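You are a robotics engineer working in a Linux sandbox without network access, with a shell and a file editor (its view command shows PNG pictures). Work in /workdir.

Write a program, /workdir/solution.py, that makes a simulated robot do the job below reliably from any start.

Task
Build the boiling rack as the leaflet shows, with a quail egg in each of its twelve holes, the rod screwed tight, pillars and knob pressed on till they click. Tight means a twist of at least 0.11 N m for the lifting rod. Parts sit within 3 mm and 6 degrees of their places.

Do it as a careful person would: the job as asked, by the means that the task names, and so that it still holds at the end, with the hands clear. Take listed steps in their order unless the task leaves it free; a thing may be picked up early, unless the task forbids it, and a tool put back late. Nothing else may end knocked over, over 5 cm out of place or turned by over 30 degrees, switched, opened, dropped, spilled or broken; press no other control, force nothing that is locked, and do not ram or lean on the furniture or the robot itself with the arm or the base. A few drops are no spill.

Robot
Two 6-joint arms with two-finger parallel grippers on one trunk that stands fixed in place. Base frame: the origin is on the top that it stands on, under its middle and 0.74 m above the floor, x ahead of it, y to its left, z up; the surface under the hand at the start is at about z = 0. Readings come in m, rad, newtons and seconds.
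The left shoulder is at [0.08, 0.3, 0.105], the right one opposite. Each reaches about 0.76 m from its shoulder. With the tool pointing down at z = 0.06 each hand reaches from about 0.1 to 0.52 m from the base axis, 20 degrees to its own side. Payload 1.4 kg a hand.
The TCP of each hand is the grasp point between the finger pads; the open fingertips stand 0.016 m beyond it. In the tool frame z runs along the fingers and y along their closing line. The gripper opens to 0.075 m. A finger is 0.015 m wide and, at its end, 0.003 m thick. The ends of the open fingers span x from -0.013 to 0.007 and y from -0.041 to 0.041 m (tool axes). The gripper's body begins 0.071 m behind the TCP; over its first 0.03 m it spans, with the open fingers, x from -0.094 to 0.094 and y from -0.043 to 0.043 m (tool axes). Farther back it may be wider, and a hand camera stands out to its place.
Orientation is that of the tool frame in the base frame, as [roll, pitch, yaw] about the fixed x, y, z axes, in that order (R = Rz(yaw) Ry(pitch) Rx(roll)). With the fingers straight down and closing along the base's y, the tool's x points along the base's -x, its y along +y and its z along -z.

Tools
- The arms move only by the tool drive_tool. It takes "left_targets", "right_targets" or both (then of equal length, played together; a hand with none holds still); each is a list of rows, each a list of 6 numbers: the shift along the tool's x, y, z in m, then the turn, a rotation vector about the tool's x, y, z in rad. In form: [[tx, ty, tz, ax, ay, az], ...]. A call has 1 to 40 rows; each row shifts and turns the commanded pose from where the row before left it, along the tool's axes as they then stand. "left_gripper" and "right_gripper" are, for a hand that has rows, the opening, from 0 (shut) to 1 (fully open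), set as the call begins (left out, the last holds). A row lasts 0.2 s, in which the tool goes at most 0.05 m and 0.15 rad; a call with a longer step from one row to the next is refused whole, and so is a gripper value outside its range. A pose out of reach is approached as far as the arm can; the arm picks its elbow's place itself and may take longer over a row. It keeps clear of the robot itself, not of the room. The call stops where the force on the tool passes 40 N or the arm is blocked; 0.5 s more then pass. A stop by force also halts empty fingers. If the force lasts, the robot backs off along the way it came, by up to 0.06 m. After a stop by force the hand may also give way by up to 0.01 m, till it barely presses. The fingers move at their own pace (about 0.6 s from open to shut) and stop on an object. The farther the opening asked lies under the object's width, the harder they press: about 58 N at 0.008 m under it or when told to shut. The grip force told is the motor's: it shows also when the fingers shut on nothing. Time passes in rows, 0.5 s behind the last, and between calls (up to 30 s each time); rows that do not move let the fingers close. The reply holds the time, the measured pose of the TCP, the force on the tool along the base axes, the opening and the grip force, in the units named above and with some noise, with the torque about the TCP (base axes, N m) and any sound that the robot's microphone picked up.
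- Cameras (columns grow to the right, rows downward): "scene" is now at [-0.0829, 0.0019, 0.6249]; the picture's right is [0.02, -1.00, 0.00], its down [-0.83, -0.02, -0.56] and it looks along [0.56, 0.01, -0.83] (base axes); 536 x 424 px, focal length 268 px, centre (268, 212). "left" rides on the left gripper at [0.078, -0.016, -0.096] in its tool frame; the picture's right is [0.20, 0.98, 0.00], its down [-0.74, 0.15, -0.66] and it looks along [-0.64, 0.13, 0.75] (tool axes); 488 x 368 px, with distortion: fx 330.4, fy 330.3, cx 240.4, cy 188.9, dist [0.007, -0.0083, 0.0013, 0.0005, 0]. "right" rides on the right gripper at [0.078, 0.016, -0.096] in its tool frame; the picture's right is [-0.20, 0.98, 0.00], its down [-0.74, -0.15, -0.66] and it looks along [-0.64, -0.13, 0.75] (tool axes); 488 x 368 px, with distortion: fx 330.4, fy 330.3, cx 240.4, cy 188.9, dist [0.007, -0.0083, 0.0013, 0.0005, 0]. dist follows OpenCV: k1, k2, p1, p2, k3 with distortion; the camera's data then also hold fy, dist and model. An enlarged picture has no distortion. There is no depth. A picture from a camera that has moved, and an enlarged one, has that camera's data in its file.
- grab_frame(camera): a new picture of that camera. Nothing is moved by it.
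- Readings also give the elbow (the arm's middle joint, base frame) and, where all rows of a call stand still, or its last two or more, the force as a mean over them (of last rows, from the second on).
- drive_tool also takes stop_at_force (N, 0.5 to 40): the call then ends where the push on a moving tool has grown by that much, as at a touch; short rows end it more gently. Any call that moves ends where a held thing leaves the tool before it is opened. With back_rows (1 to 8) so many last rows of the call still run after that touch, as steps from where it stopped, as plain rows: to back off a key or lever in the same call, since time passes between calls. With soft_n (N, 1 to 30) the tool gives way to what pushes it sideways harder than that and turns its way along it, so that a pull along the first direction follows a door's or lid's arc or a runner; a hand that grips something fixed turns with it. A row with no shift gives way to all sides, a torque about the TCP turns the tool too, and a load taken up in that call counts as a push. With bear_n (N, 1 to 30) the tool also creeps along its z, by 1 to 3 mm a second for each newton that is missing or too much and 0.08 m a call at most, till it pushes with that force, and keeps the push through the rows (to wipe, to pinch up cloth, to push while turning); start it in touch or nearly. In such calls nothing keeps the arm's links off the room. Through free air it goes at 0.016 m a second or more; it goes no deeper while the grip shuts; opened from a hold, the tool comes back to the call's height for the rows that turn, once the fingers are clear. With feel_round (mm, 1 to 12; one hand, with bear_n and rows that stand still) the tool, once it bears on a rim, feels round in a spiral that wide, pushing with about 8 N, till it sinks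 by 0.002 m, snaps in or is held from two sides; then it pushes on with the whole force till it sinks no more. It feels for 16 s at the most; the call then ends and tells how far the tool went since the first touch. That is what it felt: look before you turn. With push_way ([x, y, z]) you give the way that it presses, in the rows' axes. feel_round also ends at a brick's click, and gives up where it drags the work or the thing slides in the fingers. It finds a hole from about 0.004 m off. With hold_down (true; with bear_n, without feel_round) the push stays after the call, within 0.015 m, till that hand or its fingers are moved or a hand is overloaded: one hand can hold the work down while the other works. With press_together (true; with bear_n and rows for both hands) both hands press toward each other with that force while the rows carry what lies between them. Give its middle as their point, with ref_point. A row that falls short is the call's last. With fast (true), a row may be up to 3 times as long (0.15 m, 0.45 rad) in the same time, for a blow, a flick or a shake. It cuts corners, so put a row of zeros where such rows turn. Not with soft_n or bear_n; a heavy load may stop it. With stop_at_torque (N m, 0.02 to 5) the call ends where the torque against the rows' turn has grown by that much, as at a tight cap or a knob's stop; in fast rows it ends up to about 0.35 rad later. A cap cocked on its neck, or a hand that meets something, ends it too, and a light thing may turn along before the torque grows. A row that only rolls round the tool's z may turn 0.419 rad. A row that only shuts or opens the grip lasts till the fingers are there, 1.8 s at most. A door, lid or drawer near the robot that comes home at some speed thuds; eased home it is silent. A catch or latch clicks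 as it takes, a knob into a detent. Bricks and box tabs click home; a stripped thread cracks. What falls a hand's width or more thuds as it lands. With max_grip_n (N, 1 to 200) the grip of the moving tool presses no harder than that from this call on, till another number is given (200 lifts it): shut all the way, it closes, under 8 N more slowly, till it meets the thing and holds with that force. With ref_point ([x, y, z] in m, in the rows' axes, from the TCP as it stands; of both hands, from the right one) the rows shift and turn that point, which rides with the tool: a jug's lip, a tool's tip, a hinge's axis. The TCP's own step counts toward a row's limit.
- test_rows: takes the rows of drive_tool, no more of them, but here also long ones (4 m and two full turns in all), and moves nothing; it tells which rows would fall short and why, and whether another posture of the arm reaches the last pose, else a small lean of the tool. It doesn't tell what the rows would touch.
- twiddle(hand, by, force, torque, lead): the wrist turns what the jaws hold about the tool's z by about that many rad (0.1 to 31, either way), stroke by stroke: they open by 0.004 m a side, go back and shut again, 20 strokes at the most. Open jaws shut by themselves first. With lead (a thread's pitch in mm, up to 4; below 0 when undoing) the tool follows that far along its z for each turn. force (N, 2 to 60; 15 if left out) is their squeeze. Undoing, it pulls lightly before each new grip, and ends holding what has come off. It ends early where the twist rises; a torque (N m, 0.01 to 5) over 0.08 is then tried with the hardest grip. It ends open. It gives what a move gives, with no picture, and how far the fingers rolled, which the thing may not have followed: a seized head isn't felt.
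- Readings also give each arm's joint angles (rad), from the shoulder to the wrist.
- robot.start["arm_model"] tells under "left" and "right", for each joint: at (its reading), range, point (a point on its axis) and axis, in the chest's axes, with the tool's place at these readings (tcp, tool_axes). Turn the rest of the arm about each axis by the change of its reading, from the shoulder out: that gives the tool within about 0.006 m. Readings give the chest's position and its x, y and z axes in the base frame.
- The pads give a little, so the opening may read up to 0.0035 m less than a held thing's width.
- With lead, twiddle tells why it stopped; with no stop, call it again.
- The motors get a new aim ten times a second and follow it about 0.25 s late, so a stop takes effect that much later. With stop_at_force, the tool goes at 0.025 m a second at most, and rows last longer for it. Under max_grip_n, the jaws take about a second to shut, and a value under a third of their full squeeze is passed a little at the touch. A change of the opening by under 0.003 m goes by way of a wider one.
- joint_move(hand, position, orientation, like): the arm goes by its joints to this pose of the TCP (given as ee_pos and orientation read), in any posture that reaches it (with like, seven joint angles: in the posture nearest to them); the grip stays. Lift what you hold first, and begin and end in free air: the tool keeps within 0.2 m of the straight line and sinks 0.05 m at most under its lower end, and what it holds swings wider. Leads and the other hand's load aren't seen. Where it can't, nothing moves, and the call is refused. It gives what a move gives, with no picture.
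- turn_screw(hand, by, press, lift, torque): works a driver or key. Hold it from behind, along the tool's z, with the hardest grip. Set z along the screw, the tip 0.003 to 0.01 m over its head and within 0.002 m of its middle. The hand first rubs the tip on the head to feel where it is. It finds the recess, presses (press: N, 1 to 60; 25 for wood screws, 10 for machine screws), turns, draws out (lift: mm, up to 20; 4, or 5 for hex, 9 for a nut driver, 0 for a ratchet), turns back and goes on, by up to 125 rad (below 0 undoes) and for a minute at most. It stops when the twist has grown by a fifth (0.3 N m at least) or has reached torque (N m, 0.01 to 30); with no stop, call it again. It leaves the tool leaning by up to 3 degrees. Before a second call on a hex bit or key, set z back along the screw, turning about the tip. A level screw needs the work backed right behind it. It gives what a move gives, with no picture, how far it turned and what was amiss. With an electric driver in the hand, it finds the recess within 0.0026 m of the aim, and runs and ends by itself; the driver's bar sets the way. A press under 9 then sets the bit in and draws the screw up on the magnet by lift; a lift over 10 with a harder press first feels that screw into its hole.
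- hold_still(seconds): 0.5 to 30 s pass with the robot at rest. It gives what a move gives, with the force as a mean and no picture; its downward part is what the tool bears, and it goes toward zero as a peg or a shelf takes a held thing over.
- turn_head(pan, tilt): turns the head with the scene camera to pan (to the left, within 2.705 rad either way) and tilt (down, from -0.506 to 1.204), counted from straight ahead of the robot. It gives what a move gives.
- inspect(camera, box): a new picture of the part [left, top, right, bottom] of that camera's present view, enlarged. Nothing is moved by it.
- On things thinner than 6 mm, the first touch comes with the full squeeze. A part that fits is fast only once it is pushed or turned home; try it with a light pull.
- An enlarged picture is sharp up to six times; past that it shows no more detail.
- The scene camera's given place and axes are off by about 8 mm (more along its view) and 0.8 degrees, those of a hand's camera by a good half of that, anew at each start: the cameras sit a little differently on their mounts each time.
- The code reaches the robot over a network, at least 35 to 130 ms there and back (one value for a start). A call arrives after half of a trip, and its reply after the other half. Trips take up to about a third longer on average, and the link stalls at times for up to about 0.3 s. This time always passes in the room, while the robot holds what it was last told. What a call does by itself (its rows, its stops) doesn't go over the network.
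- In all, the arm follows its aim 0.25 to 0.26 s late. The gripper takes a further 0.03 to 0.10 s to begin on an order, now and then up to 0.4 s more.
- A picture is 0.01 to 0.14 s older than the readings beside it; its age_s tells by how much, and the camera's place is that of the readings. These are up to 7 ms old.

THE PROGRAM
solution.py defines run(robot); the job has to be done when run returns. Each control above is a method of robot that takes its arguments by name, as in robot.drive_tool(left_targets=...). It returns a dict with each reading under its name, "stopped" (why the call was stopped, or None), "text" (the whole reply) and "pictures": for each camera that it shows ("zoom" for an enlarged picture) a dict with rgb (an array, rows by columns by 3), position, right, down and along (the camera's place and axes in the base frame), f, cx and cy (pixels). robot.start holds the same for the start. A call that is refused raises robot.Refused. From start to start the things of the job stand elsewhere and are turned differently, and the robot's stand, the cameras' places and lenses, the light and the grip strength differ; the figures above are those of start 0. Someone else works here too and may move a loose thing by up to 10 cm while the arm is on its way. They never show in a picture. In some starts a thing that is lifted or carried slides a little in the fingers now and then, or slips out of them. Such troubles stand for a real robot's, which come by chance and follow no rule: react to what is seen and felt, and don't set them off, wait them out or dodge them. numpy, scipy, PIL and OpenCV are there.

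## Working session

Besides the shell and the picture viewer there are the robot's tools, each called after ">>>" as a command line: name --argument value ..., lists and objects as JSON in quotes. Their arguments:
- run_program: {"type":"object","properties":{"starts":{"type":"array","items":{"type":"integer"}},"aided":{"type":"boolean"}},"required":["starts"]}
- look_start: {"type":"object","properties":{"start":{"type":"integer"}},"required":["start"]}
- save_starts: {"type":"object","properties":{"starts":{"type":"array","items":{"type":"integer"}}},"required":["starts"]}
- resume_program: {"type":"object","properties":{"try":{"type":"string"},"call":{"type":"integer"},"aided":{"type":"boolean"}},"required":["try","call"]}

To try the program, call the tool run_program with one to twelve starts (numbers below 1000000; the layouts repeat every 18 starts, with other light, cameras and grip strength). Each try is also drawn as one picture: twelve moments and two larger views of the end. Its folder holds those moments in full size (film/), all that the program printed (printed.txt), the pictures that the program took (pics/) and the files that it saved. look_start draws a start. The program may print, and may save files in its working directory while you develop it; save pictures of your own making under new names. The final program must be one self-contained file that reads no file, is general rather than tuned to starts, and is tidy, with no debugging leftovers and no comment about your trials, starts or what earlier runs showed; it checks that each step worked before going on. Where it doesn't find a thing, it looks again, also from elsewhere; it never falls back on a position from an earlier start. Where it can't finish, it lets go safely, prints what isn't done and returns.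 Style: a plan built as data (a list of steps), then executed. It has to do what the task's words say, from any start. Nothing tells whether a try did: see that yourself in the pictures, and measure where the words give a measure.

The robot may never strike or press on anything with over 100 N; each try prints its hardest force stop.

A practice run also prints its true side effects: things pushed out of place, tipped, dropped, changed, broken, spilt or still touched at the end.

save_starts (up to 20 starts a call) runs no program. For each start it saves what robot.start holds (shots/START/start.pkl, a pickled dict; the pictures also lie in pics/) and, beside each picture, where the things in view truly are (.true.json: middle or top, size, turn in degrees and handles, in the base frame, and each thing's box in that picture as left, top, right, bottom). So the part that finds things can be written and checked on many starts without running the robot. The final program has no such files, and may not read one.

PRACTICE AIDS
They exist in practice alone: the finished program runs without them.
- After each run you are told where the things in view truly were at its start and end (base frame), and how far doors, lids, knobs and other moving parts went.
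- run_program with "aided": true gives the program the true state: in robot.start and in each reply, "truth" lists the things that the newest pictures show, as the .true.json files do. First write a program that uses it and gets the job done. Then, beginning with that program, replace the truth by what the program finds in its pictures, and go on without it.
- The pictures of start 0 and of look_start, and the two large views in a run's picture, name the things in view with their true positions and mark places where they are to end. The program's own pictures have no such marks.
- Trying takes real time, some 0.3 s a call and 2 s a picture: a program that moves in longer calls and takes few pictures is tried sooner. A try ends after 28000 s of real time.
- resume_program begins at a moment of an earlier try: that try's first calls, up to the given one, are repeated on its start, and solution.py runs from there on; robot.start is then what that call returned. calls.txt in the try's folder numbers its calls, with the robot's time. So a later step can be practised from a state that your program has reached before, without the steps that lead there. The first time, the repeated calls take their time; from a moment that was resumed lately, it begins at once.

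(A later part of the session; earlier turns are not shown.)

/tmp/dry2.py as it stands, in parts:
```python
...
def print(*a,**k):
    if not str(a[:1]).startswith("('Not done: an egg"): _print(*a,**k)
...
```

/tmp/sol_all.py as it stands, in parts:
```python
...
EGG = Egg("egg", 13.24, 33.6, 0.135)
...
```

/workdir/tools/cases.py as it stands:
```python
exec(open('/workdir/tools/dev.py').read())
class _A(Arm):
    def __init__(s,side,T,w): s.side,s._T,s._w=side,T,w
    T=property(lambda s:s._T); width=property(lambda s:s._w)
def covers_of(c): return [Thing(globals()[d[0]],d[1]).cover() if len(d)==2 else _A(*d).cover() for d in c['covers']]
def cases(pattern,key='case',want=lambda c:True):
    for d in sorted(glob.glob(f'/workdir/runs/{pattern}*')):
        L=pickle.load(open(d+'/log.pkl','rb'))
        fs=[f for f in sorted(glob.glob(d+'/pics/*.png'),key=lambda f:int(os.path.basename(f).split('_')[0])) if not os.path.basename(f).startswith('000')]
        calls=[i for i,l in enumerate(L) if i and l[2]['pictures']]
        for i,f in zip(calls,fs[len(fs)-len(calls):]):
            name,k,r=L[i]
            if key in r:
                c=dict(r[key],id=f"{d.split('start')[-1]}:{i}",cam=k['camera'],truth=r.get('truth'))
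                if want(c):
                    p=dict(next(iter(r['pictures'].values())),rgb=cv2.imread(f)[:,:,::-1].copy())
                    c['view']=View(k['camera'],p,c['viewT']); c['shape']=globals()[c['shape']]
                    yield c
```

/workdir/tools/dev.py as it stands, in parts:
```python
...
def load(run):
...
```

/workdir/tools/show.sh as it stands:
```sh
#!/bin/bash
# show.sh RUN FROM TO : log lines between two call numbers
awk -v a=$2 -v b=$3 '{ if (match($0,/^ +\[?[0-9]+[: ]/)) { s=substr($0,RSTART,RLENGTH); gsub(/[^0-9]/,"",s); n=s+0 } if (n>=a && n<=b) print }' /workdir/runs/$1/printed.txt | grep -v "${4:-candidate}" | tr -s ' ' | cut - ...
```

```bash
cd /workdir; cat /tmp/eg3.py; cat tools/relocate.py; grep -n "THREAD" src/20*; cat src/10*
```

```text
exec(open('/workdir/tools/cases.py').read())
def tinted(view,keep=0.5):
    rgb=view.rgb.astype(np.float32)+10
    grey=rgb.mean(-1,keepdims=True)
    out=110*(rgb/grey)**2*(grey/np.median(grey))**keep
    return View(view.camera,{**view.picture,'rgb':out},view.T)
out=[]
for c in cases(sys.argv[1],'case',lambda c:c['shape'] in sys.argv[2].split(',') and c['cam']!='scene'):
    cv=covers_of(c); v=tinted(c['view']); S=c['shape']
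    f=locate(v,S,c['T'],c['span'],c['give'],cv)
    fix=lambda view,T:Fit([view],S,T,slack(.01*MM,.01*MM),cv,0.5*MM)
    old=fix(c['view'],c['fitT'])
    b=Fit([c['view']],S,f.T,c['give'],cv,0.5*MM)
    mid=lambda T:apply(T,UP*S.height*0.6)
    out.append((c['id'],old.share,old.agreement(),f.share,f.agreement(),b.share,b.agreement(),norm(mid(c['fitT'])-mid(f.T))/MM,norm(mid(b.T)-mid(f.T))/MM,(mid(f.T)-mid(c['fitT']))@c['view'].T[:3,2]/MM,c['span']/MM))
pickle.dump(out,open(f'/tmp/eg3_{sys.argv[1]}_{sys.argv[2]}.pkl','wb'))
a=np.array([o[1:] for o in out]); print(len(a)); print(np.percentile(a,[0,1,3,10,50,90,99,100],axis=0).round(2))
for o in out:
    if o[7]>1.5: print(o[0],np.array(o[1:]).round(2))
# relocate.py RUN SHAPES [every] : refit logged cases with the present code, list changes
exec(open('/workdir/tools/cases.py').read())
import time
every=int(sys.argv[3]) if len(sys.argv)>3 else 1; n=[0]
def want(c):
    if c['shape'] not in sys.argv[2].split(',') or c['cam']=='scene': return False
    n[0]+=1; return n[0]%every==0
out=[];t=time.time()
for c in cases(sys.argv[1],'case',want):
    f=locate(c['view'],c['shape'],c['T'],c['span'],c['give'],covers_of(c))
    old=Fit([c['view']],c['shape'],c['fitT'],slack(.01*MM,.01*MM),covers_of(c),0.5*MM)
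    d=norm(between(c['fitT'],f.T)[:3])/MM; out.append((f.share+f.agreement(),old.share+old.agreement(),d,c['id']))
    if d>1.0: print(c['id'],c['shape'].name,'span',c['span']/MM,'moved %.1f'%d,'merit %.2f -> %.2f'%(out[-1][1],out[-1][0]))
a=np.array([o[:3] for o in out]); print(len(a),'s each',(time.time()-t)/len(a),np.percentile(a[:,0],[0,1,3,10,25,50,75]).round(2)); print([(round(o[0],2),o[3]) for o in sorted(out)[:12]])
148:THREAD, PITCH, TIGHT = 5.5 * MM, 1 * MM, 0.11
"""Builds the quail egg boiling rack: pillars, six eggs, upper tier, rod, six eggs, knob.

The hole pattern of the rack's plates serves as a gauge. It levels the head camera, calibrates both
arms, and tells where a hand is while it sets a part in. Lengths are in metres, poses are 4x4 matrices.
"""
from collections import namedtuple
from functools import cached_property

import cv2
import numpy as np
from numpy.linalg import inv, norm
from scipy.ndimage import median_filter
from scipy.optimize import least_squares, linear_sum_assignment
from scipy.spatial import cKDTree
from scipy.spatial.transform import Rotation

MM = 0.001
DEG = np.pi / 180
UP = np.array([0.0, 0.0, 1.0])


class Trouble(Exception):
    """A step did not work this time."""


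# ---------------------------------------------------------------- geometry

def rot(vector):
    return cv2.Rodrigues(np.array(vector, float))[0]


def rotvec(matrix):
    return Rotation.from_matrix(matrix).as_rotvec()


def pose(shift=(0, 0, 0), turn=(0, 0, 0)):
    T = np.eye(4)
    T[:3, :3], T[:3, 3] = rot(turn), shift
    return T


def apply(T, points):
    return np.asarray(points) @ T[:3, :3].T + T[:3, 3]


def moved(T, shift=(0, 0, 0), turn=(0, 0, 0)):
    """T shifted, and turned about its own origin, along the outer frame's axes."""
    out = T.copy()
    out[:3, :3] = rot(turn) @ T[:3, :3]
    out[:3, 3] += shift
    return out


def turned_about(point, angle):
    """A turn round the upright through point."""
    return pose(point, UP * angle) @ pose(-point)


def between(A, B):
    """The shift and turn that take pose A to pose B."""
    return np.r_[B[:3, 3] - A[:3, 3], rotvec(B[:3, :3] @ A[:3, :3].T)]


def unit(v):
    return v / np.maximum(norm(v, axis=-1, keepdims=True), 1e-12)


def ring(radius, angles, z=0.0):
    return np.stack(np.broadcast_arrays(radius * np.cos(angles), radius * np.sin(angles), z), -1)


def around(count):
    return np.arange(count) * 2 * np.pi / count


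def heading(v):
    return np.arctan2(v[1], v[0])


def wrapped(angle):
    return (angle + np.pi) % (2 * np.pi) - np.pi


def tilt(T):
    return np.arccos(np.clip(T[2, 2], -1, 1))


def along(origin, axis):
    """A pose at origin whose z points along axis."""
    swing = np.cross(UP, axis) + [1e-9, 0, 0]
    return pose(origin, unit(swing) * np.arctan2(norm(swing), axis[2]))


def levelled(T, z):
    return pose([T[0, 3], T[1, 3], z], UP * heading(T[:, 0]))
```

```bash
cd /workdir; ls /tmp/eg3_*; python3 - <<'E'
import pickle,numpy as np,glob
for f in glob.glob('/tmp/eg3_*EGG.pkl'):
    out=pickle.load(open(f,'rb')); print(f,len(out))
    for o in out:
        if o[7]>1.5 and '108' in str(o[0]): print(o[0],np.array(o[1:]).round(2), 'TINT' if o[5]+o[6]>o[1]+o[2] else 'plain')
    d=[o for o in out if o[7]>1.5]; print(len(d), sum(o[5]+o[6]>o[1]+o[2] for o in d))
    for o in d:
        if o[5]+o[6]<=o[1]+o[2]: print(' plain wins',o[0],np.array(o[1:]).round(2))
E
```

```text
/tmp/eg3_023_EGG.pkl
/tmp/eg3_025_EGG.pkl
/tmp/eg3_025_EGG.pkl 1010
108:332 [0.55 0.5  0.8  0.54 0.83 0.61 6.34 0.06 6.31 4.  ] TINT
108:408 [ 0.62  0.39  0.75  0.46  0.82  0.51  6.07  0.62 -5.97 14.  ] TINT
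26 23
 plain wins 119:903 [ 0.73  0.55  0.73  0.5   0.65  0.56  1.84  0.07 -1.81  4.  ]
 plain wins 122:211 [ 0.81  0.57  0.8   0.48  0.78  0.54  2.15  0.15 -2.11 14.  ]
 plain wins 124:1002 [ 0.62  0.42  0.85  0.43  0.58  0.42  1.88  0.07 -1.83  4.  ]
/tmp/eg3_023_EGG.pkl 1024
18 15
 plain wins 83:288 [0.65 0.59 0.57 0.37 0.59 0.48 1.62 0.46 1.61 4.  ]
 plain wins 83:780 [ 0.61  0.38  0.54  0.33  0.57  0.42  9.6   0.1   9.06 14.  ]
 plain wins 83:837 [ 0.65  0.4   0.45  0.37  0.52  0.41  3.67  0.23 -3.64 14.  ]
```

```bash
cd /workdir; grep -h -i "stopped\|STOP" runs/02[345]_*/printed.txt | sed -E 's/^ *[0-9]+: //; s/[0-9]+(\.[0-9]+)?/N/g' | cut -c1-170 | sort | uniq -c | sort -rn | head -30; grep -n -i "stop" runs/025_*/printed.txt | grep -v -i "torque" | cut -c1-220
```

```text
    796    [N drive_tool] stops so far: N, the hardest at N N
     41    [N drive_tool] stops so far: N
      7 Trouble in the step 'set the rod through the hub': the right arm was stopped on its way
      6    [N drive_tool] heard: snap | stops so far: N, the hardest at N N
      2    [N drive_tool] stops so far: N | stopped in row N (right hand): the arm was blocked (arm near the robot's body); the commanded pose is now the measured one
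      1 Trouble in the step 'set the rod through the hub': the left arm was stopped on its way
      1 Trouble in the step 'press the three pillars onto the base': the left arm was stopped on its way
      1 Trouble in the step 'press the knob onto the rod': the right arm was stopped on its way
      1 Trouble in the step 'lay the upper tier on the pillars': the left arm was stopped on its way
      1    [N drive_tool] the right forearm leant on something, up to N N | stops so far: N | stopped in row N (right hand): the arm was blocked; the commanded pose is now the me
      1    [N drive_tool] the right forearm leant on something, up to N N | stops so far: N
      1    [N drive_tool] stops so far: N, the hardest at N N | stopped in row N (right hand): the force on the tool passed its limit at N N (the readings are from after the stop
      1    [N drive_tool] stops so far: N, the hardest at N N | stopped in row N (left hand): the force on the tool passed its limit at N N (the readings are from after the stop)
      1    [N drive_tool] stopped in row N (left hand): the torque grew by the amount asked; the commanded pose is now the measured one
      1    [N drive_tool] right hand out of reach, approached as far as the arm can: row N (row N: the arm would meet the robot's body; short by N m and N rad) | stops so far: N
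      1    [N drive_tool] heard: thud | stopped in row N (left hand): the held thing left the tool; the commanded pose is now the measured one
      1    [N drive_tool] heard: snap | stops so far: N
runs/025_start124/printed.txt:212:Trouble in the step 'press the three pillars onto the base': the left arm was stopped on its way
runs/025_start124/printed.txt:277:   [371 drive_tool] stops so far: 1, the hardest at 49 N | stopped in row 6 (left hand): the force on the tool passed its limit at 49 N (the readings are from after the stop) (hand on th
runs/025_start124/printed.txt:278:   [372 drive_tool] stops so far: 1, the hardest at 49 N
runs/025_start124/printed.txt:279:   [373 drive_tool] stops so far: 1, the hardest at 49 N
runs/025_start124/printed.txt:281:   [374 drive_tool] stops so far: 1, the hardest at 49 N
runs/025_start124/printed.txt:285:   [377 drive_tool] stops so far: 1, the hardest at 49 N
runs/025_start124/printed.txt:286:   [378 drive_tool] stops so far: 1, the hardest at 49 N
runs/025_start124/printed.txt:287:   [379 drive_tool] stops so far: 1, the hardest at 49 N
runs/025_start124/printed.txt:288:   [380 drive_tool] stops so far: 1, the hardest at 49 N
runs/025_start124/printed.txt:327:   [427 drive_tool] stops so far: 1, the hardest at 49 N
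runs/025_start124/printed.txt:329:   [429 drive_tool] stops so far: 1, the hardest at 49 N
runs/025_start124/printed.txt:332:   [431 drive_tool] stops so far: 1, the hardest at 49 N
runs/025_start124/printed.txt:334:   [432 drive_tool] stops so far: 1, the hardest at 49 N
runs/025_start124/printed.txt:336:   [434 drive_tool] stops so far: 1, the hardest at 49 N
runs/025_start124/printed.txt:338:   [436 drive_tool] stops so far: 1, the hardest at 49 N
runs/025_start124/printed.txt:339:   [437 drive_tool] stops so far: 1, the hardest at 49 N
runs/025_start124/printed.txt:340:   [438 drive_tool] stops so far: 1, the hardest at 49 N
runs/025_start124/printed.txt:342:   [439 drive_tool] stops so far: 1, the hardest at 49 N
runs/025_start124/printed.txt:343:   [440 drive_tool] stops so far: 1, the hardest at 49 N
runs/025_start124/printed.txt:345:   [442 drive_tool] stops so far: 1, the hardest at 49 N
runs/025_start124/printed.txt:348:   [444 drive_tool] stops so far: 1, the hardest at 49 N
runs/025_start124/printed.txt:351:   [446 drive_tool] stops so far: 1, the hardest at 49 N
runs/025_start124/printed.txt:354:   [448 drive_tool] stops so far: 1, the hardest at 49 N
runs/025_start124/printed.txt:357:   [450 drive_tool] stops so far: 1, the hardest at 49 N
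runs/025_start124/printed.txt:360:   [452 drive_tool] stops so far: 1, the hardest at 49 N
runs/025_start124/printed.txt:362:   [453 drive_tool] stops so far: 1, the hardest at 49 N
runs/025_start124/printed.txt:364:   [455 drive_tool] stops so far: 1, the hardest at 49 N
runs/025_start124/printed.txt:367:   [458 drive_tool] stops so far: 1, the hardest at 49 N
runs/025_start124/printed.txt:369:   [460 drive_tool] stops so far: 1, the hardest at 49 N
runs/025_start124/printed.txt:371:   [462 drive_tool] stops so far: 1, the hardest at 49 N
runs/025_start124/printed.txt:373:   [464 drive_tool] stops so far: 1, the hardest at 49 N
runs/025_start124/printed.txt:375:   [466 drive_tool] stops so far: 1, the hardest at 49 N
runs/025_start124/printed.txt:377:   [468 drive_tool] stops so far: 1, the hardest at 49 N
runs/025_start124/printed.txt:379:   [469 drive_tool] heard: snap | stops so far: 1, the hardest at 49 N
runs/025_start124/printed.txt:381:   [470 drive_tool] stops so far: 1, the hardest at 49 N
runs/025_start124/printed.txt:383:   [471 drive_tool] stops so far: 1, the hardest at 49 N
runs/025_start124/printed.txt:384:   [472 drive_tool] stops so far: 1, the hardest at 49 N
runs/025_start124/printed.txt:389:   [473 drive_tool] stops so far: 1, the hardest at 49 N
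runs/025_start124/printed.txt:390:   [474 drive_tool] stops so far: 1, the hardest at 49 N
runs/025_start124/printed.txt:392:   [476 drive_tool] stops so far: 1, the hardest at 49 N
runs/025_start124/printed.txt:395:   [478 drive_tool] stops so far: 1, the hardest at 49 N
runs/025_start124/printed.txt:399:   [480 drive_tool] stops so far: 1, the hardest at 49 N
runs/025_start124/printed.txt:403:   [482 drive_tool] stops so far: 1, the hardest at 49 N
runs/025_start124/printed.txt:405:   [483 drive_tool] stops so far: 1, the hardest at 49 N
runs/025_start124/printed.txt:408:   [485 drive_tool] stops so far: 1, the hardest at 49 N
runs/025_start124/printed.txt:412:   [488 drive_tool] stops so far: 1, the hardest at 49 N
runs/025_start124/printed.txt:414:   [490 drive_tool] stops so far: 1, the hardest at 49 N
runs/025_start124/printed.txt:416:   [492 drive_tool] stops so far: 1, the hardest at 49 N
runs/025_start124/printed.txt:421:   [495 drive_tool] stops so far: 1, the hardest at 49 N
runs/025_start124/printed.txt:424:   [496 drive_tool] stops so far: 1, the hardest at 49 N
runs/025_start124/printed.txt:425:   [497 drive_tool] stops so far: 1, the hardest at 49 N
runs/025_start124/printed.txt:427:   [499 drive_tool] stops so far: 1, the hardest at 49 N
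runs/025_start124/printed.txt:430:   [501 drive_tool] stops so far: 1, the hardest at 49 N
runs/025_start124/printed.txt:434:   [503 drive_tool] stops so far: 1, the hardest at 49 N
runs/025_start124/printed.txt:436:   [504 drive_tool] stops so far: 1, the hardest at 49 N
runs/025_start124/printed.txt:439:   [506 drive_tool] stops so far: 1, the hardest at 49 N
runs/025_start124/printed.txt:443:   [509 drive_tool] stops so far: 1, the hardest at 49 N
runs/025_start124/printed.txt:445:   [511 drive_tool] stops so far: 1, the hardest at 49 N
runs/025_start124/printed.txt:447:   [513 drive_tool] stops so far: 1, the hardest at 49 N
runs/025_start124/printed.txt:449:   [515 drive_tool] stops so far: 1, the hardest at 49 N
runs/025_start124/printed.txt:451:   [517 drive_tool] stops so far: 1, the hardest at 49 N
runs/025_start124/printed.txt:453:   [519 drive_tool] stops so far: 1, the hardest at 49 N
runs/025_start124/printed.txt:458:   [522 drive_tool] stops so far: 1, the hardest at 49 N
runs/025_start124/printed.txt:461:   [523 drive_tool] stops so far: 1, the hardest at 49 N
runs/025_start124/printed.txt:462:   [524 drive_tool] stops so far: 1, the hardest at 49 N
runs/025_start124/printed.txt:464:   [526 drive_tool] stops so far: 1, the hardest at 49 N
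runs/025_start124/printed.txt:467:   [528 drive_tool] stops so far: 1, the hardest at 49 N
runs/025_start124/printed.txt:471:   [530 drive_tool] stops so far: 1, the hardest at 49 N
runs/025_start124/printed.txt:475:   [532 drive_tool] stops so far: 1, the hardest at 49 N
runs/025_start124/printed.txt:479:   [534 drive_tool] stops so far: 1, the hardest at 49 N
runs/025_start124/printed.txt:481:   [535 drive_tool] stops so far: 1, the hardest at 49 N
runs/025_start124/printed.txt:484:   [537 drive_tool] stops so far: 1, the hardest at 49 N
runs/025_start124/printed.txt:488:   [540 drive_tool] stops so far: 1, the hardest at 49 N
runs/025_start124/printed.txt:490:   [542 drive_tool] stops so far: 1, the hardest at 49 N
runs/025_start124/printed.txt:492:   [544 drive_tool] stops so far: 1, the hardest at 49 N
runs/025_start124/printed.txt:494:   [546 drive_tool] stops so far: 1, the hardest at 49 N
runs/025_start124/printed.txt:499:   [549 drive_tool] stops so far: 1, the hardest at 49 N
runs/025_start124/printed.txt:502:   [550 drive_tool] stops so far: 1, the hardest at 49 N
runs/025_start124/printed.txt:504:   [552 drive_tool] stops so far: 1, the hardest at 49 N
runs/025_start124/printed.txt:507:   [554 drive_tool] stops so far: 1, the hardest at 49 N
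runs/025_start124/printed.txt:511:   [556 drive_tool] stops so far: 1, the hardest at 49 N
runs/025_start124/printed.txt:515:   [558 drive_tool] stops so far: 1, the hardest at 49 N
runs/025_start124/printed.txt:519:   [560 drive_tool] stops so far: 1, the hardest at 49 N
runs/025_start124/printed.txt:521:   [561 drive_tool] stops so far: 1, the hardest at 49 N
runs/025_start124/printed.txt:524:   [563 drive_tool] stops so far: 1, the hardest at 49 N
runs/025_start124/printed.txt:528:   [566 drive_tool] stops so far: 1, the hardest at 49 N
runs/025_start124/printed.txt:530:   [568 drive_tool] stops so far: 1, the hardest at 49 N
runs/025_start124/printed.txt:532:   [570 drive_tool] stops so far: 1, the hardest at 49 N
runs/025_start124/printed.txt:537:   [573 drive_tool] stops so far: 1, the hardest at 49 N
runs/025_start124/printed.txt:540:   [574 drive_tool] stops so far: 1, the hardest at 49 N
runs/025_start124/printed.txt:541:   [575 drive_tool] stops so far: 1, the hardest at 49 N
runs/025_start124/printed.txt:543:   [577 drive_tool] stops so far: 1, the hardest at 49 N
runs/025_start124/printed.txt:546:   [579 drive_tool] stops so far: 1, the hardest at 49 N
runs/025_start124/printed.txt:550:   [581 drive_tool] stops so far: 1, the hardest at 49 N
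runs/025_start124/printed.txt:554:   [583 drive_tool] stops so far: 1, the hardest at 49 N
runs/025_start124/printed.txt:558:   [585 drive_tool] stops so far: 1, the hardest at 49 N
runs/025_start124/printed.txt:560:   [586 drive_tool] stops so far: 1, the hardest at 49 N
runs/025_start124/printed.txt:563:   [588 drive_tool] stops so far: 1, the hardest at 49 N
runs/025_start124/printed.txt:567:   [591 drive_tool] stops so far: 1, the hardest at 49 N
runs/025_start124/printed.txt:569:   [593 drive_tool] stops so far: 1, the hardest at 49 N
runs/025_start124/printed.txt:571:   [595 drive_tool] stops so far: 1, the hardest at 49 N
runs/025_start124/printed.txt:573:   [597 drive_tool] stops so far: 1, the hardest at 49 N
runs/025_start124/printed.txt:578:   [600 drive_tool] stops so far: 1, the hardest at 49 N
runs/025_start124/printed.txt:581:   [601 drive_tool] stops so far: 1, the hardest at 49 N
runs/025_start124/printed.txt:583:   [603 drive_tool] stops so far: 1, the hardest at 49 N
runs/025_start124/printed.txt:586:   [605 drive_tool] stops so far: 1, the hardest at 49 N
runs/025_start124/printed.txt:590:   [607 drive_tool] stops so far: 1, the hardest at 49 N
runs/025_start124/printed.txt:592:   [608 drive_tool] stops so far: 1, the hardest at 49 N
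runs/025_start124/printed.txt:595:   [610 drive_tool] stops so far: 1, the hardest at 49 N
runs/025_start124/printed.txt:599:   [613 drive_tool] stops so far: 1, the hardest at 49 N
runs/025_start124/printed.txt:601:   [615 drive_tool] stops so far: 1, the hardest at 49 N
runs/025_start124/printed.txt:603:   [617 drive_tool] stops so far: 1, the hardest at 49 N
runs/025_start124/printed.txt:605:   [619 drive_tool] stops so far: 1, the hardest at 49 N
runs/025_start124/printed.txt:610:   [622 drive_tool] stops so far: 1, the hardest at 49 N
runs/025_start124/printed.txt:615:   [623 drive_tool] stops so far: 1, the hardest at 49 N
runs/025_start124/printed.txt:616:   [624 drive_tool] stops so far: 1, the hardest at 49 N
runs/025_start124/printed.txt:618:   [626 drive_tool] stops so far: 1, the hardest at 49 N
runs/025_start124/printed.txt:621:   [628 drive_tool] stops so far: 1, the hardest at 49 N
runs/025_start124/printed.txt:623:   [629 drive_tool] stops so far: 1, the hardest at 49 N
runs/025_start124/printed.txt:625:   [631 drive_tool] stops so far: 1, the hardest at 49 N
runs/025_start124/printed.txt:630:   [635 drive_tool] stops so far: 1, the hardest at 49 N
runs/025_start124/printed.txt:634:   [638 drive_tool] stops so far: 1, the hardest at 49 N
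runs/025_start124/printed.txt:638:   [641 drive_tool] stops so far: 1, the hardest at 49 N
runs/025_start124/printed.txt:642:   [644 drive_tool] stops so far: 1, the hardest at 49 N
runs/025_start124/printed.txt:646:   [647 drive_tool] stops so far: 1, the hardest at 49 N
runs/025_start124/printed.txt:647:   [648 drive_tool] stops so far: 1, the hardest at 49 N
runs/025_start124/printed.txt:652:   [649 drive_tool] stops so far: 1, the hardest at 49 N
runs/025_start124/printed.txt:653:   [650 drive_tool] stops so far: 1, the hardest at 49 N
runs/025_start124/printed.txt:655:   [652 drive_tool] stops so far: 1, the hardest at 49 N
runs/025_start124/printed.txt:658:   [654 drive_tool] stops so far: 1, the hardest at 49 N
runs/025_start124/printed.txt:661:   [656 drive_tool] stops so far: 1, the hardest at 49 N
runs/025_start124/printed.txt:664:   [658 drive_tool] stops so far: 1, the hardest at 49 N
runs/025_start124/printed.txt:666:   [659 drive_tool] stops so far: 1, the hardest at 49 N
runs/025_start124/printed.txt:668:   [661 drive_tool] stops so far: 1, the hardest at 49 N
runs/025_start124/printed.txt:671:   [664 drive_tool] stops so far: 1, the hardest at 49 N
runs/025_start124/printed.txt:673:   [666 drive_tool] stops so far: 1, the hardest at 49 N
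runs/025_start124/printed.txt:675:   [668 drive_tool] stops so far: 1, the hardest at 49 N
runs/025_start124/printed.txt:677:   [670 drive_tool] stops so far: 1, the hardest at 49 N
runs/025_start124/printed.txt:679:   [672 drive_tool] stops so far: 1, the hardest at 49 N
runs/025_start124/printed.txt:681:   [674 drive_tool] stops so far: 1, the hardest at 49 N
runs/025_start124/printed.txt:683:   [676 drive_tool] stops so far: 1, the hardest at 49 N
runs/025_start124/printed.txt:685:   [678 drive_tool] stops so far: 1, the hardest at 49 N
< truncated lines 160-232 >
...N
runs/025_start124/printed.txt:842:   [799 drive_tool] stops so far: 1, the hardest at 49 N
runs/025_start124/printed.txt:845:   [801 drive_tool] stops so far: 1, the hardest at 49 N
runs/025_start124/printed.txt:848:   [803 drive_tool] stops so far: 1, the hardest at 49 N
runs/025_start124/printed.txt:851:   [805 drive_tool] stops so far: 1, the hardest at 49 N
runs/025_start124/printed.txt:854:   [807 drive_tool] stops so far: 1, the hardest at 49 N
runs/025_start124/printed.txt:857:   [809 drive_tool] stops so far: 1, the hardest at 49 N
runs/025_start124/printed.txt:860:   [811 drive_tool] stops so far: 1, the hardest at 49 N
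runs/025_start124/printed.txt:863:   [813 drive_tool] stops so far: 1, the hardest at 49 N
runs/025_start124/printed.txt:866:   [815 drive_tool] stops so far: 1, the hardest at 49 N
runs/025_start124/printed.txt:869:   [817 drive_tool] stops so far: 1, the hardest at 49 N
runs/025_start124/printed.txt:872:   [819 drive_tool] stops so far: 1, the hardest at 49 N
runs/025_start124/printed.txt:875:   [821 drive_tool] stops so far: 1, the hardest at 49 N
runs/025_start124/printed.txt:878:   [823 drive_tool] stops so far: 1, the hardest at 49 N
runs/025_start124/printed.txt:881:   [825 drive_tool] stops so far: 1, the hardest at 49 N
runs/025_start124/printed.txt:884:   [827 drive_tool] stops so far: 1, the hardest at 49 N
runs/025_start124/printed.txt:887:   [829 drive_tool] stops so far: 1, the hardest at 49 N
runs/025_start124/printed.txt:888:   [830 drive_tool] stops so far: 1, the hardest at 49 N
runs/025_start124/printed.txt:889:   [831 drive_tool] stops so far: 1, the hardest at 49 N
runs/025_start124/printed.txt:892:   [833 drive_tool] stops so far: 1, the hardest at 49 N
runs/025_start124/printed.txt:895:   [835 drive_tool] stops so far: 1, the hardest at 49 N
runs/025_start124/printed.txt:897:   [837 drive_tool] stops so far: 1, the hardest at 49 N
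runs/025_start124/printed.txt:900:   [839 drive_tool] stops so far: 1, the hardest at 49 N
runs/025_start124/printed.txt:903:   [841 drive_tool] stops so far: 1, the hardest at 49 N
runs/025_start124/printed.txt:906:   [843 drive_tool] stops so far: 1, the hardest at 49 N
runs/025_start124/printed.txt:909:   [845 drive_tool] stops so far: 1, the hardest at 49 N
runs/025_start124/printed.txt:912:   [847 drive_tool] stops so far: 1, the hardest at 49 N
runs/025_start124/printed.txt:915:   [849 drive_tool] stops so far: 1, the hardest at 49 N
runs/025_start124/printed.txt:918:   [851 drive_tool] stops so far: 1, the hardest at 49 N
runs/025_start124/printed.txt:921:   [853 drive_tool] stops so far: 1, the hardest at 49 N
runs/025_start124/printed.txt:924:   [855 drive_tool] stops so far: 1, the hardest at 49 N
runs/025_start124/printed.txt:927:   [857 drive_tool] stops so far: 1, the hardest at 49 N
runs/025_start124/printed.txt:930:   [859 drive_tool] stops so far: 1, the hardest at 49 N
runs/025_start124/printed.txt:933:   [861 drive_tool] stops so far: 1, the hardest at 49 N
runs/025_start124/printed.txt:936:   [863 drive_tool] stops so far: 1, the hardest at 49 N
runs/025_start124/printed.txt:939:   [865 drive_tool] stops so far: 1, the hardest at 49 N
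runs/025_start124/printed.txt:942:   [867 drive_tool] stops so far: 1, the hardest at 49 N
runs/025_start124/printed.txt:945:   [869 drive_tool] stops so far: 1, the hardest at 49 N
runs/025_start124/printed.txt:948:   [871 drive_tool] stops so far: 1, the hardest at 49 N
runs/025_start124/printed.txt:951:   [873 drive_tool] stops so far: 1, the hardest at 49 N
runs/025_start124/printed.txt:954:   [875 drive_tool] stops so far: 1, the hardest at 49 N
runs/025_start124/printed.txt:957:   [877 drive_tool] stops so far: 1, the hardest at 49 N
runs/025_start124/printed.txt:958:   [878 drive_tool] stops so far: 1, the hardest at 49 N
runs/025_start124/printed.txt:961:   [881 drive_tool] stops so far: 1, the hardest at 49 N
runs/025_start124/printed.txt:966:   [882 drive_tool] stops so far: 1, the hardest at 49 N
runs/025_start124/printed.txt:967:   [883 drive_tool] stops so far: 1, the hardest at 49 N
runs/025_start124/printed.txt:969:   [885 drive_tool] stops so far: 1, the hardest at 49 N
runs/025_start124/printed.txt:972:   [887 drive_tool] stops so far: 1, the hardest at 49 N
runs/025_start124/printed.txt:976:   [889 drive_tool] stops so far: 1, the hardest at 49 N
runs/025_start124/printed.txt:978:   [890 drive_tool] stops so far: 1, the hardest at 49 N
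runs/025_start124/printed.txt:981:   [892 drive_tool] stops so far: 1, the hardest at 49 N
runs/025_start124/printed.txt:985:   [895 drive_tool] stops so far: 1, the hardest at 49 N
runs/025_start124/printed.txt:987:   [897 drive_tool] stops so far: 1, the hardest at 49 N
runs/025_start124/printed.txt:989:   [899 drive_tool] stops so far: 1, the hardest at 49 N
runs/025_start124/printed.txt:991:   [901 drive_tool] stops so far: 1, the hardest at 49 N
runs/025_start124/printed.txt:996:   [904 drive_tool] stops so far: 1, the hardest at 49 N
runs/025_start124/printed.txt:999:   [905 drive_tool] stops so far: 1, the hardest at 49 N
runs/025_start124/printed.txt:1000:   [906 drive_tool] stops so far: 1, the hardest at 49 N
runs/025_start124/printed.txt:1002:   [908 drive_tool] stops so far: 1, the hardest at 49 N
runs/025_start124/printed.txt:1005:   [910 drive_tool] stops so far: 1, the hardest at 49 N
runs/025_start124/printed.txt:1007:   [911 drive_tool] stops so far: 1, the hardest at 49 N
runs/025_start124/printed.txt:1010:   [913 drive_tool] stops so far: 1, the hardest at 49 N
runs/025_start124/printed.txt:1014:   [916 drive_tool] stops so far: 1, the hardest at 49 N
runs/025_start124/printed.txt:1016:   [918 drive_tool] stops so far: 1, the hardest at 49 N
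runs/025_start124/printed.txt:1018:   [920 drive_tool] stops so far: 1, the hardest at 49 N
runs/025_start124/printed.txt:1020:   [922 drive_tool] stops so far: 1, the hardest at 49 N
runs/025_start124/printed.txt:1025:   [925 drive_tool] stops so far: 1, the hardest at 49 N
runs/025_start124/printed.txt:1028:   [926 drive_tool] stops so far: 1, the hardest at 49 N
runs/025_start124/printed.txt:1029:   [927 drive_tool] stops so far: 1, the hardest at 49 N
runs/025_start124/printed.txt:1031:   [929 drive_tool] stops so far: 1, the hardest at 49 N
runs/025_start124/printed.txt:1034:   [931 drive_tool] stops so far: 1, the hardest at 49 N
runs/025_start124/printed.txt:1038:   [933 drive_tool] stops so far: 1, the hardest at 49 N
runs/025_start124/printed.txt:1040:   [934 drive_tool] stops so far: 1, the hardest at 49 N
runs/025_start124/printed.txt:1043:   [936 drive_tool] stops so far: 1, the hardest at 49 N
runs/025_start124/printed.txt:1047:   [939 drive_tool] stops so far: 1, the hardest at 49 N
runs/025_start124/printed.txt:1049:   [941 drive_tool] stops so far: 1, the hardest at 49 N
runs/025_start124/printed.txt:1051:   [943 drive_tool] stops so far: 1, the hardest at 49 N
runs/025_start124/printed.txt:1053:   [945 drive_tool] stops so far: 1, the hardest at 49 N
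runs/025_start124/printed.txt:1058:   [948 drive_tool] stops so far: 1, the hardest at 49 N
runs/025_start124/printed.txt:1061:   [949 drive_tool] stops so far: 1, the hardest at 49 N
runs/025_start124/printed.txt:1063:   [951 drive_tool] stops so far: 1, the hardest at 49 N
runs/025_start124/printed.txt:1066:   [953 drive_tool] stops so far: 1, the hardest at 49 N
runs/025_start124/printed.txt:1070:   [955 drive_tool] stops so far: 1, the hardest at 49 N
runs/025_start124/printed.txt:1074:   [957 drive_tool] stops so far: 1, the hardest at 49 N
runs/025_start124/printed.txt:1076:   [958 drive_tool] stops so far: 1, the hardest at 49 N
runs/025_start124/printed.txt:1079:   [960 drive_tool] stops so far: 1, the hardest at 49 N
runs/025_start124/printed.txt:1083:   [963 drive_tool] stops so far: 1, the hardest at 49 N
runs/025_start124/printed.txt:1085:   [965 drive_tool] stops so far: 1, the hardest at 49 N
runs/025_start124/printed.txt:1087:   [967 drive_tool] stops so far: 1, the hardest at 49 N
runs/025_start124/printed.txt:1092:   [970 drive_tool] stops so far: 1, the hardest at 49 N
runs/025_start124/printed.txt:1095:   [971 drive_tool] stops so far: 1, the hardest at 49 N
runs/025_start124/printed.txt:1096:   [972 drive_tool] stops so far: 1, the hardest at 49 N
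runs/025_start124/printed.txt:1098:   [974 drive_tool] stops so far: 1, the hardest at 49 N
runs/025_start124/printed.txt:1101:   [976 drive_tool] stops so far: 1, the hardest at 49 N
runs/025_start124/printed.txt:1105:   [978 drive_tool] stops so far: 1, the hardest at 49 N
runs/025_start124/printed.txt:1107:   [979 drive_tool] stops so far: 1, the hardest at 49 N
runs/025_start124/printed.txt:1110:   [981 drive_tool] stops so far: 1, the hardest at 49 N
runs/025_start124/printed.txt:1115:   [984 drive_tool] stops so far: 1, the hardest at 49 N
runs/025_start124/printed.txt:1117:   [986 drive_tool] stops so far: 1, the hardest at 49 N
runs/025_start124/printed.txt:1119:   [988 drive_tool] stops so far: 1, the hardest at 49 N
runs/025_start124/printed.txt:1121:   [990 drive_tool] stops so far: 1, the hardest at 49 N
runs/025_start124/printed.txt:1123:   [992 drive_tool] stops so far: 1, the hardest at 49 N
runs/025_start124/printed.txt:1129:   [995 drive_tool] stops so far: 1, the hardest at 49 N
runs/025_start124/printed.txt:1132:   [996 drive_tool] stops so far: 1, the hardest at 49 N
runs/025_start124/printed.txt:1134:   [998 drive_tool] stops so far: 1, the hardest at 49 N
runs/025_start124/printed.txt:1137:   [1000 drive_tool] stops so far: 1, the hardest at 49 N
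runs/025_start124/printed.txt:1139:   [1001 drive_tool] stops so far: 1, the hardest at 49 N
runs/025_start124/printed.txt:1142:   [1003 drive_tool] stops so far: 1, the hardest at 49 N
runs/025_start124/printed.txt:1146:   [1006 drive_tool] stops so far: 1, the hardest at 49 N
runs/025_start124/printed.txt:1148:   [1008 drive_tool] stops so far: 1, the hardest at 49 N
runs/025_start124/printed.txt:1150:   [1010 drive_tool] stops so far: 1, the hardest at 49 N
runs/025_start124/printed.txt:1152:   [1012 drive_tool] stops so far: 1, the hardest at 49 N
runs/025_start124/printed.txt:1157:   [1015 drive_tool] stops so far: 1, the hardest at 49 N
runs/025_start124/printed.txt:1162:   [1016 drive_tool] stops so far: 1, the hardest at 49 N
runs/025_start124/printed.txt:1164:   [1018 drive_tool] stops so far: 1, the hardest at 49 N
runs/025_start124/printed.txt:1167:   [1020 drive_tool] stops so far: 1, the hardest at 49 N
runs/025_start124/printed.txt:1170:   [1022 drive_tool] stops so far: 1, the hardest at 49 N
runs/025_start124/printed.txt:1173:   [1024 drive_tool] stops so far: 1, the hardest at 49 N
runs/025_start124/printed.txt:1176:   [1026 drive_tool] stops so far: 1, the hardest at 49 N
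runs/025_start124/printed.txt:1178:   [1027 drive_tool] stops so far: 1, the hardest at 49 N
runs/025_start124/printed.txt:1180:   [1029 drive_tool] stops so far: 1, the hardest at 49 N
runs/025_start124/printed.txt:1183:   [1032 drive_tool] stops so far: 1, the hardest at 49 N
runs/025_start124/printed.txt:1185:   [1034 drive_tool] stops so far: 1, the hardest at 49 N
runs/025_start124/printed.txt:1187:   [1036 drive_tool] stops so far: 1, the hardest at 49 N
runs/025_start124/printed.txt:1189:   [1038 drive_tool] stops so far: 1, the hardest at 49 N
runs/025_start124/printed.txt:1191:   [1040 drive_tool] stops so far: 1, the hardest at 49 N
runs/025_start124/printed.txt:1193:   [1042 drive_tool] stops so far: 1, the hardest at 49 N
runs/025_start124/printed.txt:1195:   [1044 drive_tool] stops so far: 1, the hardest at 49 N
runs/025_start124/printed.txt:1197:   [1046 drive_tool] heard: snap | stops so far: 1, the hardest at 49 N
runs/025_start124/printed.txt:1199:   [1047 drive_tool] stops so far: 1, the hardest at 49 N
runs/025_start124/printed.txt:1201:   [1048 drive_tool] stops so far: 1, the hardest at 49 N
runs/025_start124/printed.txt:1202:   [1049 drive_tool] stops so far: 1, the hardest at 49 N
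runs/025_start124/printed.txt:1206:   [1050 drive_tool] stops so far: 1, the hardest at 49 N
runs/025_start124/printed.txt:1207:   [1051 drive_tool] stops so far: 1, the hardest at 49 N
runs/025_start124/printed.txt:1208:   [1052 drive_tool] stops so far: 1, the hardest at 49 N
runs/025_start124/printed.txt:1209:   [1053 drive_tool] stops so far: 1, the hardest at 49 N
runs/025_start125/printed.txt:650:   [780 drive_tool] stops so far: 1 | stopped in row 8 (right hand): the arm was blocked (arm near the robot's body); the commanded pose is now the measured one
runs/025_start125/printed.txt:651:Trouble in the step 'press the knob onto the rod': the right arm was stopped on its way
runs/025_start125/printed.txt:652:   [781 drive_tool] stops so far: 1
runs/025_start125/printed.txt:653:   [782 drive_tool] stops so far: 1
runs/025_start125/printed.txt:654:   [783 drive_tool] stops so far: 1
runs/025_start125/printed.txt:655:   [784 drive_tool] stops so far: 1
runs/025_start125/printed.txt:659:   [806 drive_tool] stops so far: 1
runs/025_start125/printed.txt:661:   [808 drive_tool] stops so far: 1
runs/025_start125/printed.txt:664:   [810 drive_tool] stops so far: 1
runs/025_start125/printed.txt:667:   [812 drive_tool] stops so far: 1
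runs/025_start125/printed.txt:670:   [814 drive_tool] stops so far: 1
runs/025_start125/printed.txt:672:   [815 drive_tool] stops so far: 1
runs/025_start125/printed.txt:674:   [817 drive_tool] stops so far: 1
runs/025_start125/printed.txt:677:   [820 drive_tool] stops so far: 1
runs/025_start125/printed.txt:679:   [822 drive_tool] stops so far: 1
runs/025_start125/printed.txt:681:   [824 drive_tool] stops so far: 1
runs/025_start125/printed.txt:683:   [826 drive_tool] stops so far: 1
runs/025_start125/printed.txt:685:   [828 drive_tool] stops so far: 1
runs/025_start125/printed.txt:687:   [830 drive_tool] stops so far: 1
runs/025_start125/printed.txt:689:   [832 drive_tool] stops so far: 1
runs/025_start125/printed.txt:691:   [834 drive_tool] stops so far: 1
runs/025_start125/printed.txt:693:   [836 drive_tool] stops so far: 1
runs/025_start125/printed.txt:695:   [838 drive_tool] stops so far: 1
runs/025_start125/printed.txt:697:   [840 drive_tool] stops so far: 1
runs/025_start125/printed.txt:699:   [842 drive_tool] stops so far: 1
runs/025_start125/printed.txt:701:   [843 drive_tool] heard: snap | stops so far: 1
runs/025_start125/printed.txt:703:   [844 drive_tool] stops so far: 1
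runs/025_start125/printed.txt:705:   [845 drive_tool] stops so far: 1
runs/025_start125/printed.txt:706:   [846 drive_tool] stops so far: 1
runs/025_start125/printed.txt:710:   [847 drive_tool] stops so far: 1
runs/025_start125/printed.txt:711:   [848 drive_tool] stops so far: 1
runs/025_start125/printed.txt:712:   [849 drive_tool] stops so far: 1
runs/025_start125/printed.txt:713:   [850 drive_tool] stops so far: 1
```

```bash
cd /workdir; cat tools/calls.py | head -30; python3 tools/calls.py 025_start125 778 783 | cut -c1-260; tools/show.sh 025_start125 779 808 "candidate\|stops so" | head -20; ls /tmp/*.py | tail -40 | tr '\n' ' '
```

```text
# calls.py RUN_startS FROM TO : readings of the moving hand
import sys,pickle,numpy as np
np.set_printoptions(suppress=True,precision=3,linewidth=200)
L=pickle.load(open(f'/workdir/runs/{sys.argv[1]}/log.pkl','rb'))
for i in range(int(sys.argv[2]),min(int(sys.argv[3])+1,len(L))):
    n,k,r=L[i]
    if n!='drive_tool': continue
    h='left' if 'left_targets' in k else 'right'
    print(i,h[0],'rows',len(k[h+'_targets']),'t',r['t'],np.array(r[h+'_ee_pos']),'rpy',np.round(r[h+'_orientation'],2),'w',r[h+'_width'],'g',r[h+'_finger_force'],'F',r[h+'_ft_force'],r.get('heard') or '',(r['stopped'] or '')[:40])
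778 l rows 4 t 983.5 [ 0.294 -0.063  0.117] rpy [-3.14 -0.24  0.34] w 0.0366 g 0.1 F [-0.7, 2.3, -2.2]  
779 l rows 25 t 993.0 [0.26 0.34 0.27] rpy [ 3.14  0.59 -2.95] w 0.0366 g 0.1 F [0.9, -0.9, -0.6]  
780 r rows 8 t 995.4 [ 0.177 -0.245  0.088] rpy [-3.12  0.25  2.22] w 0.0609 g 0.1 F [-0.7, 0.0, 0.4]  stopped in row 8 (right hand): the arm w
781 l rows 1 t 996.2 [0.26  0.34  0.271] rpy [ 3.14  0.59 -2.95] w 0.0366 g 0.1 F [0.1, 0.4, -0.3]  
782 r rows 1 t 997.0 [ 0.177 -0.245  0.088] rpy [-3.12  0.25  2.22] w 0.0609 g 0.1 F [-0.8, 0.8, -0.2]  
783 r rows 3 t 998.1 [ 0.179 -0.245  0.123] rpy [-3.12  0.25  2.22] w 0.0609 g 0.1 F [-1.5, 1.2, -2.5]  
Trouble in the step 'press the knob onto the rod': the right arm was stopped on its way
 788: REFOUND upper tier [0.27 1.95 0. 0. 0. 0.26]
 805: plan knob [ 0.17 -0.24 0.01] 3.486 right [ 90. -16.] [ 0.35 -0.05 0.13]
 807: see knob share 0.872 347 agree 0.439 off [ 0.32 1.09 0.36 -0. 0. -0. ] pinch [-10.6 2.01 46.62]
/tmp/a.py /tmp/air.py /tmp/b.py /tmp/b2.py /tmp/body.py /tmp/body2.py /tmp/body3.py /tmp/c.py /tmp/d.py /tmp/d1.py /tmp/d2.py /tmp/d3.py /tmp/d4.py /tmp/d5.py /tmp/d6.py /tmp/d7.py /tmp/dry2.py /tmp/e.py /tmp/ed.py /tmp/eg.py /tmp/eg2.py /tmp/eg3.py /tmp/f.py /tmp/fr.py /tmp/g.py /tmp/sol_all.py /tmp/t.py /tmp/t1.py /tmp/t2.py /tmp/t3.py /tmp/t4.py /tmp/t5.py /tmp/t6.py /tmp/t7.py /tmp/t8.py /tmp/t9.py 
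```

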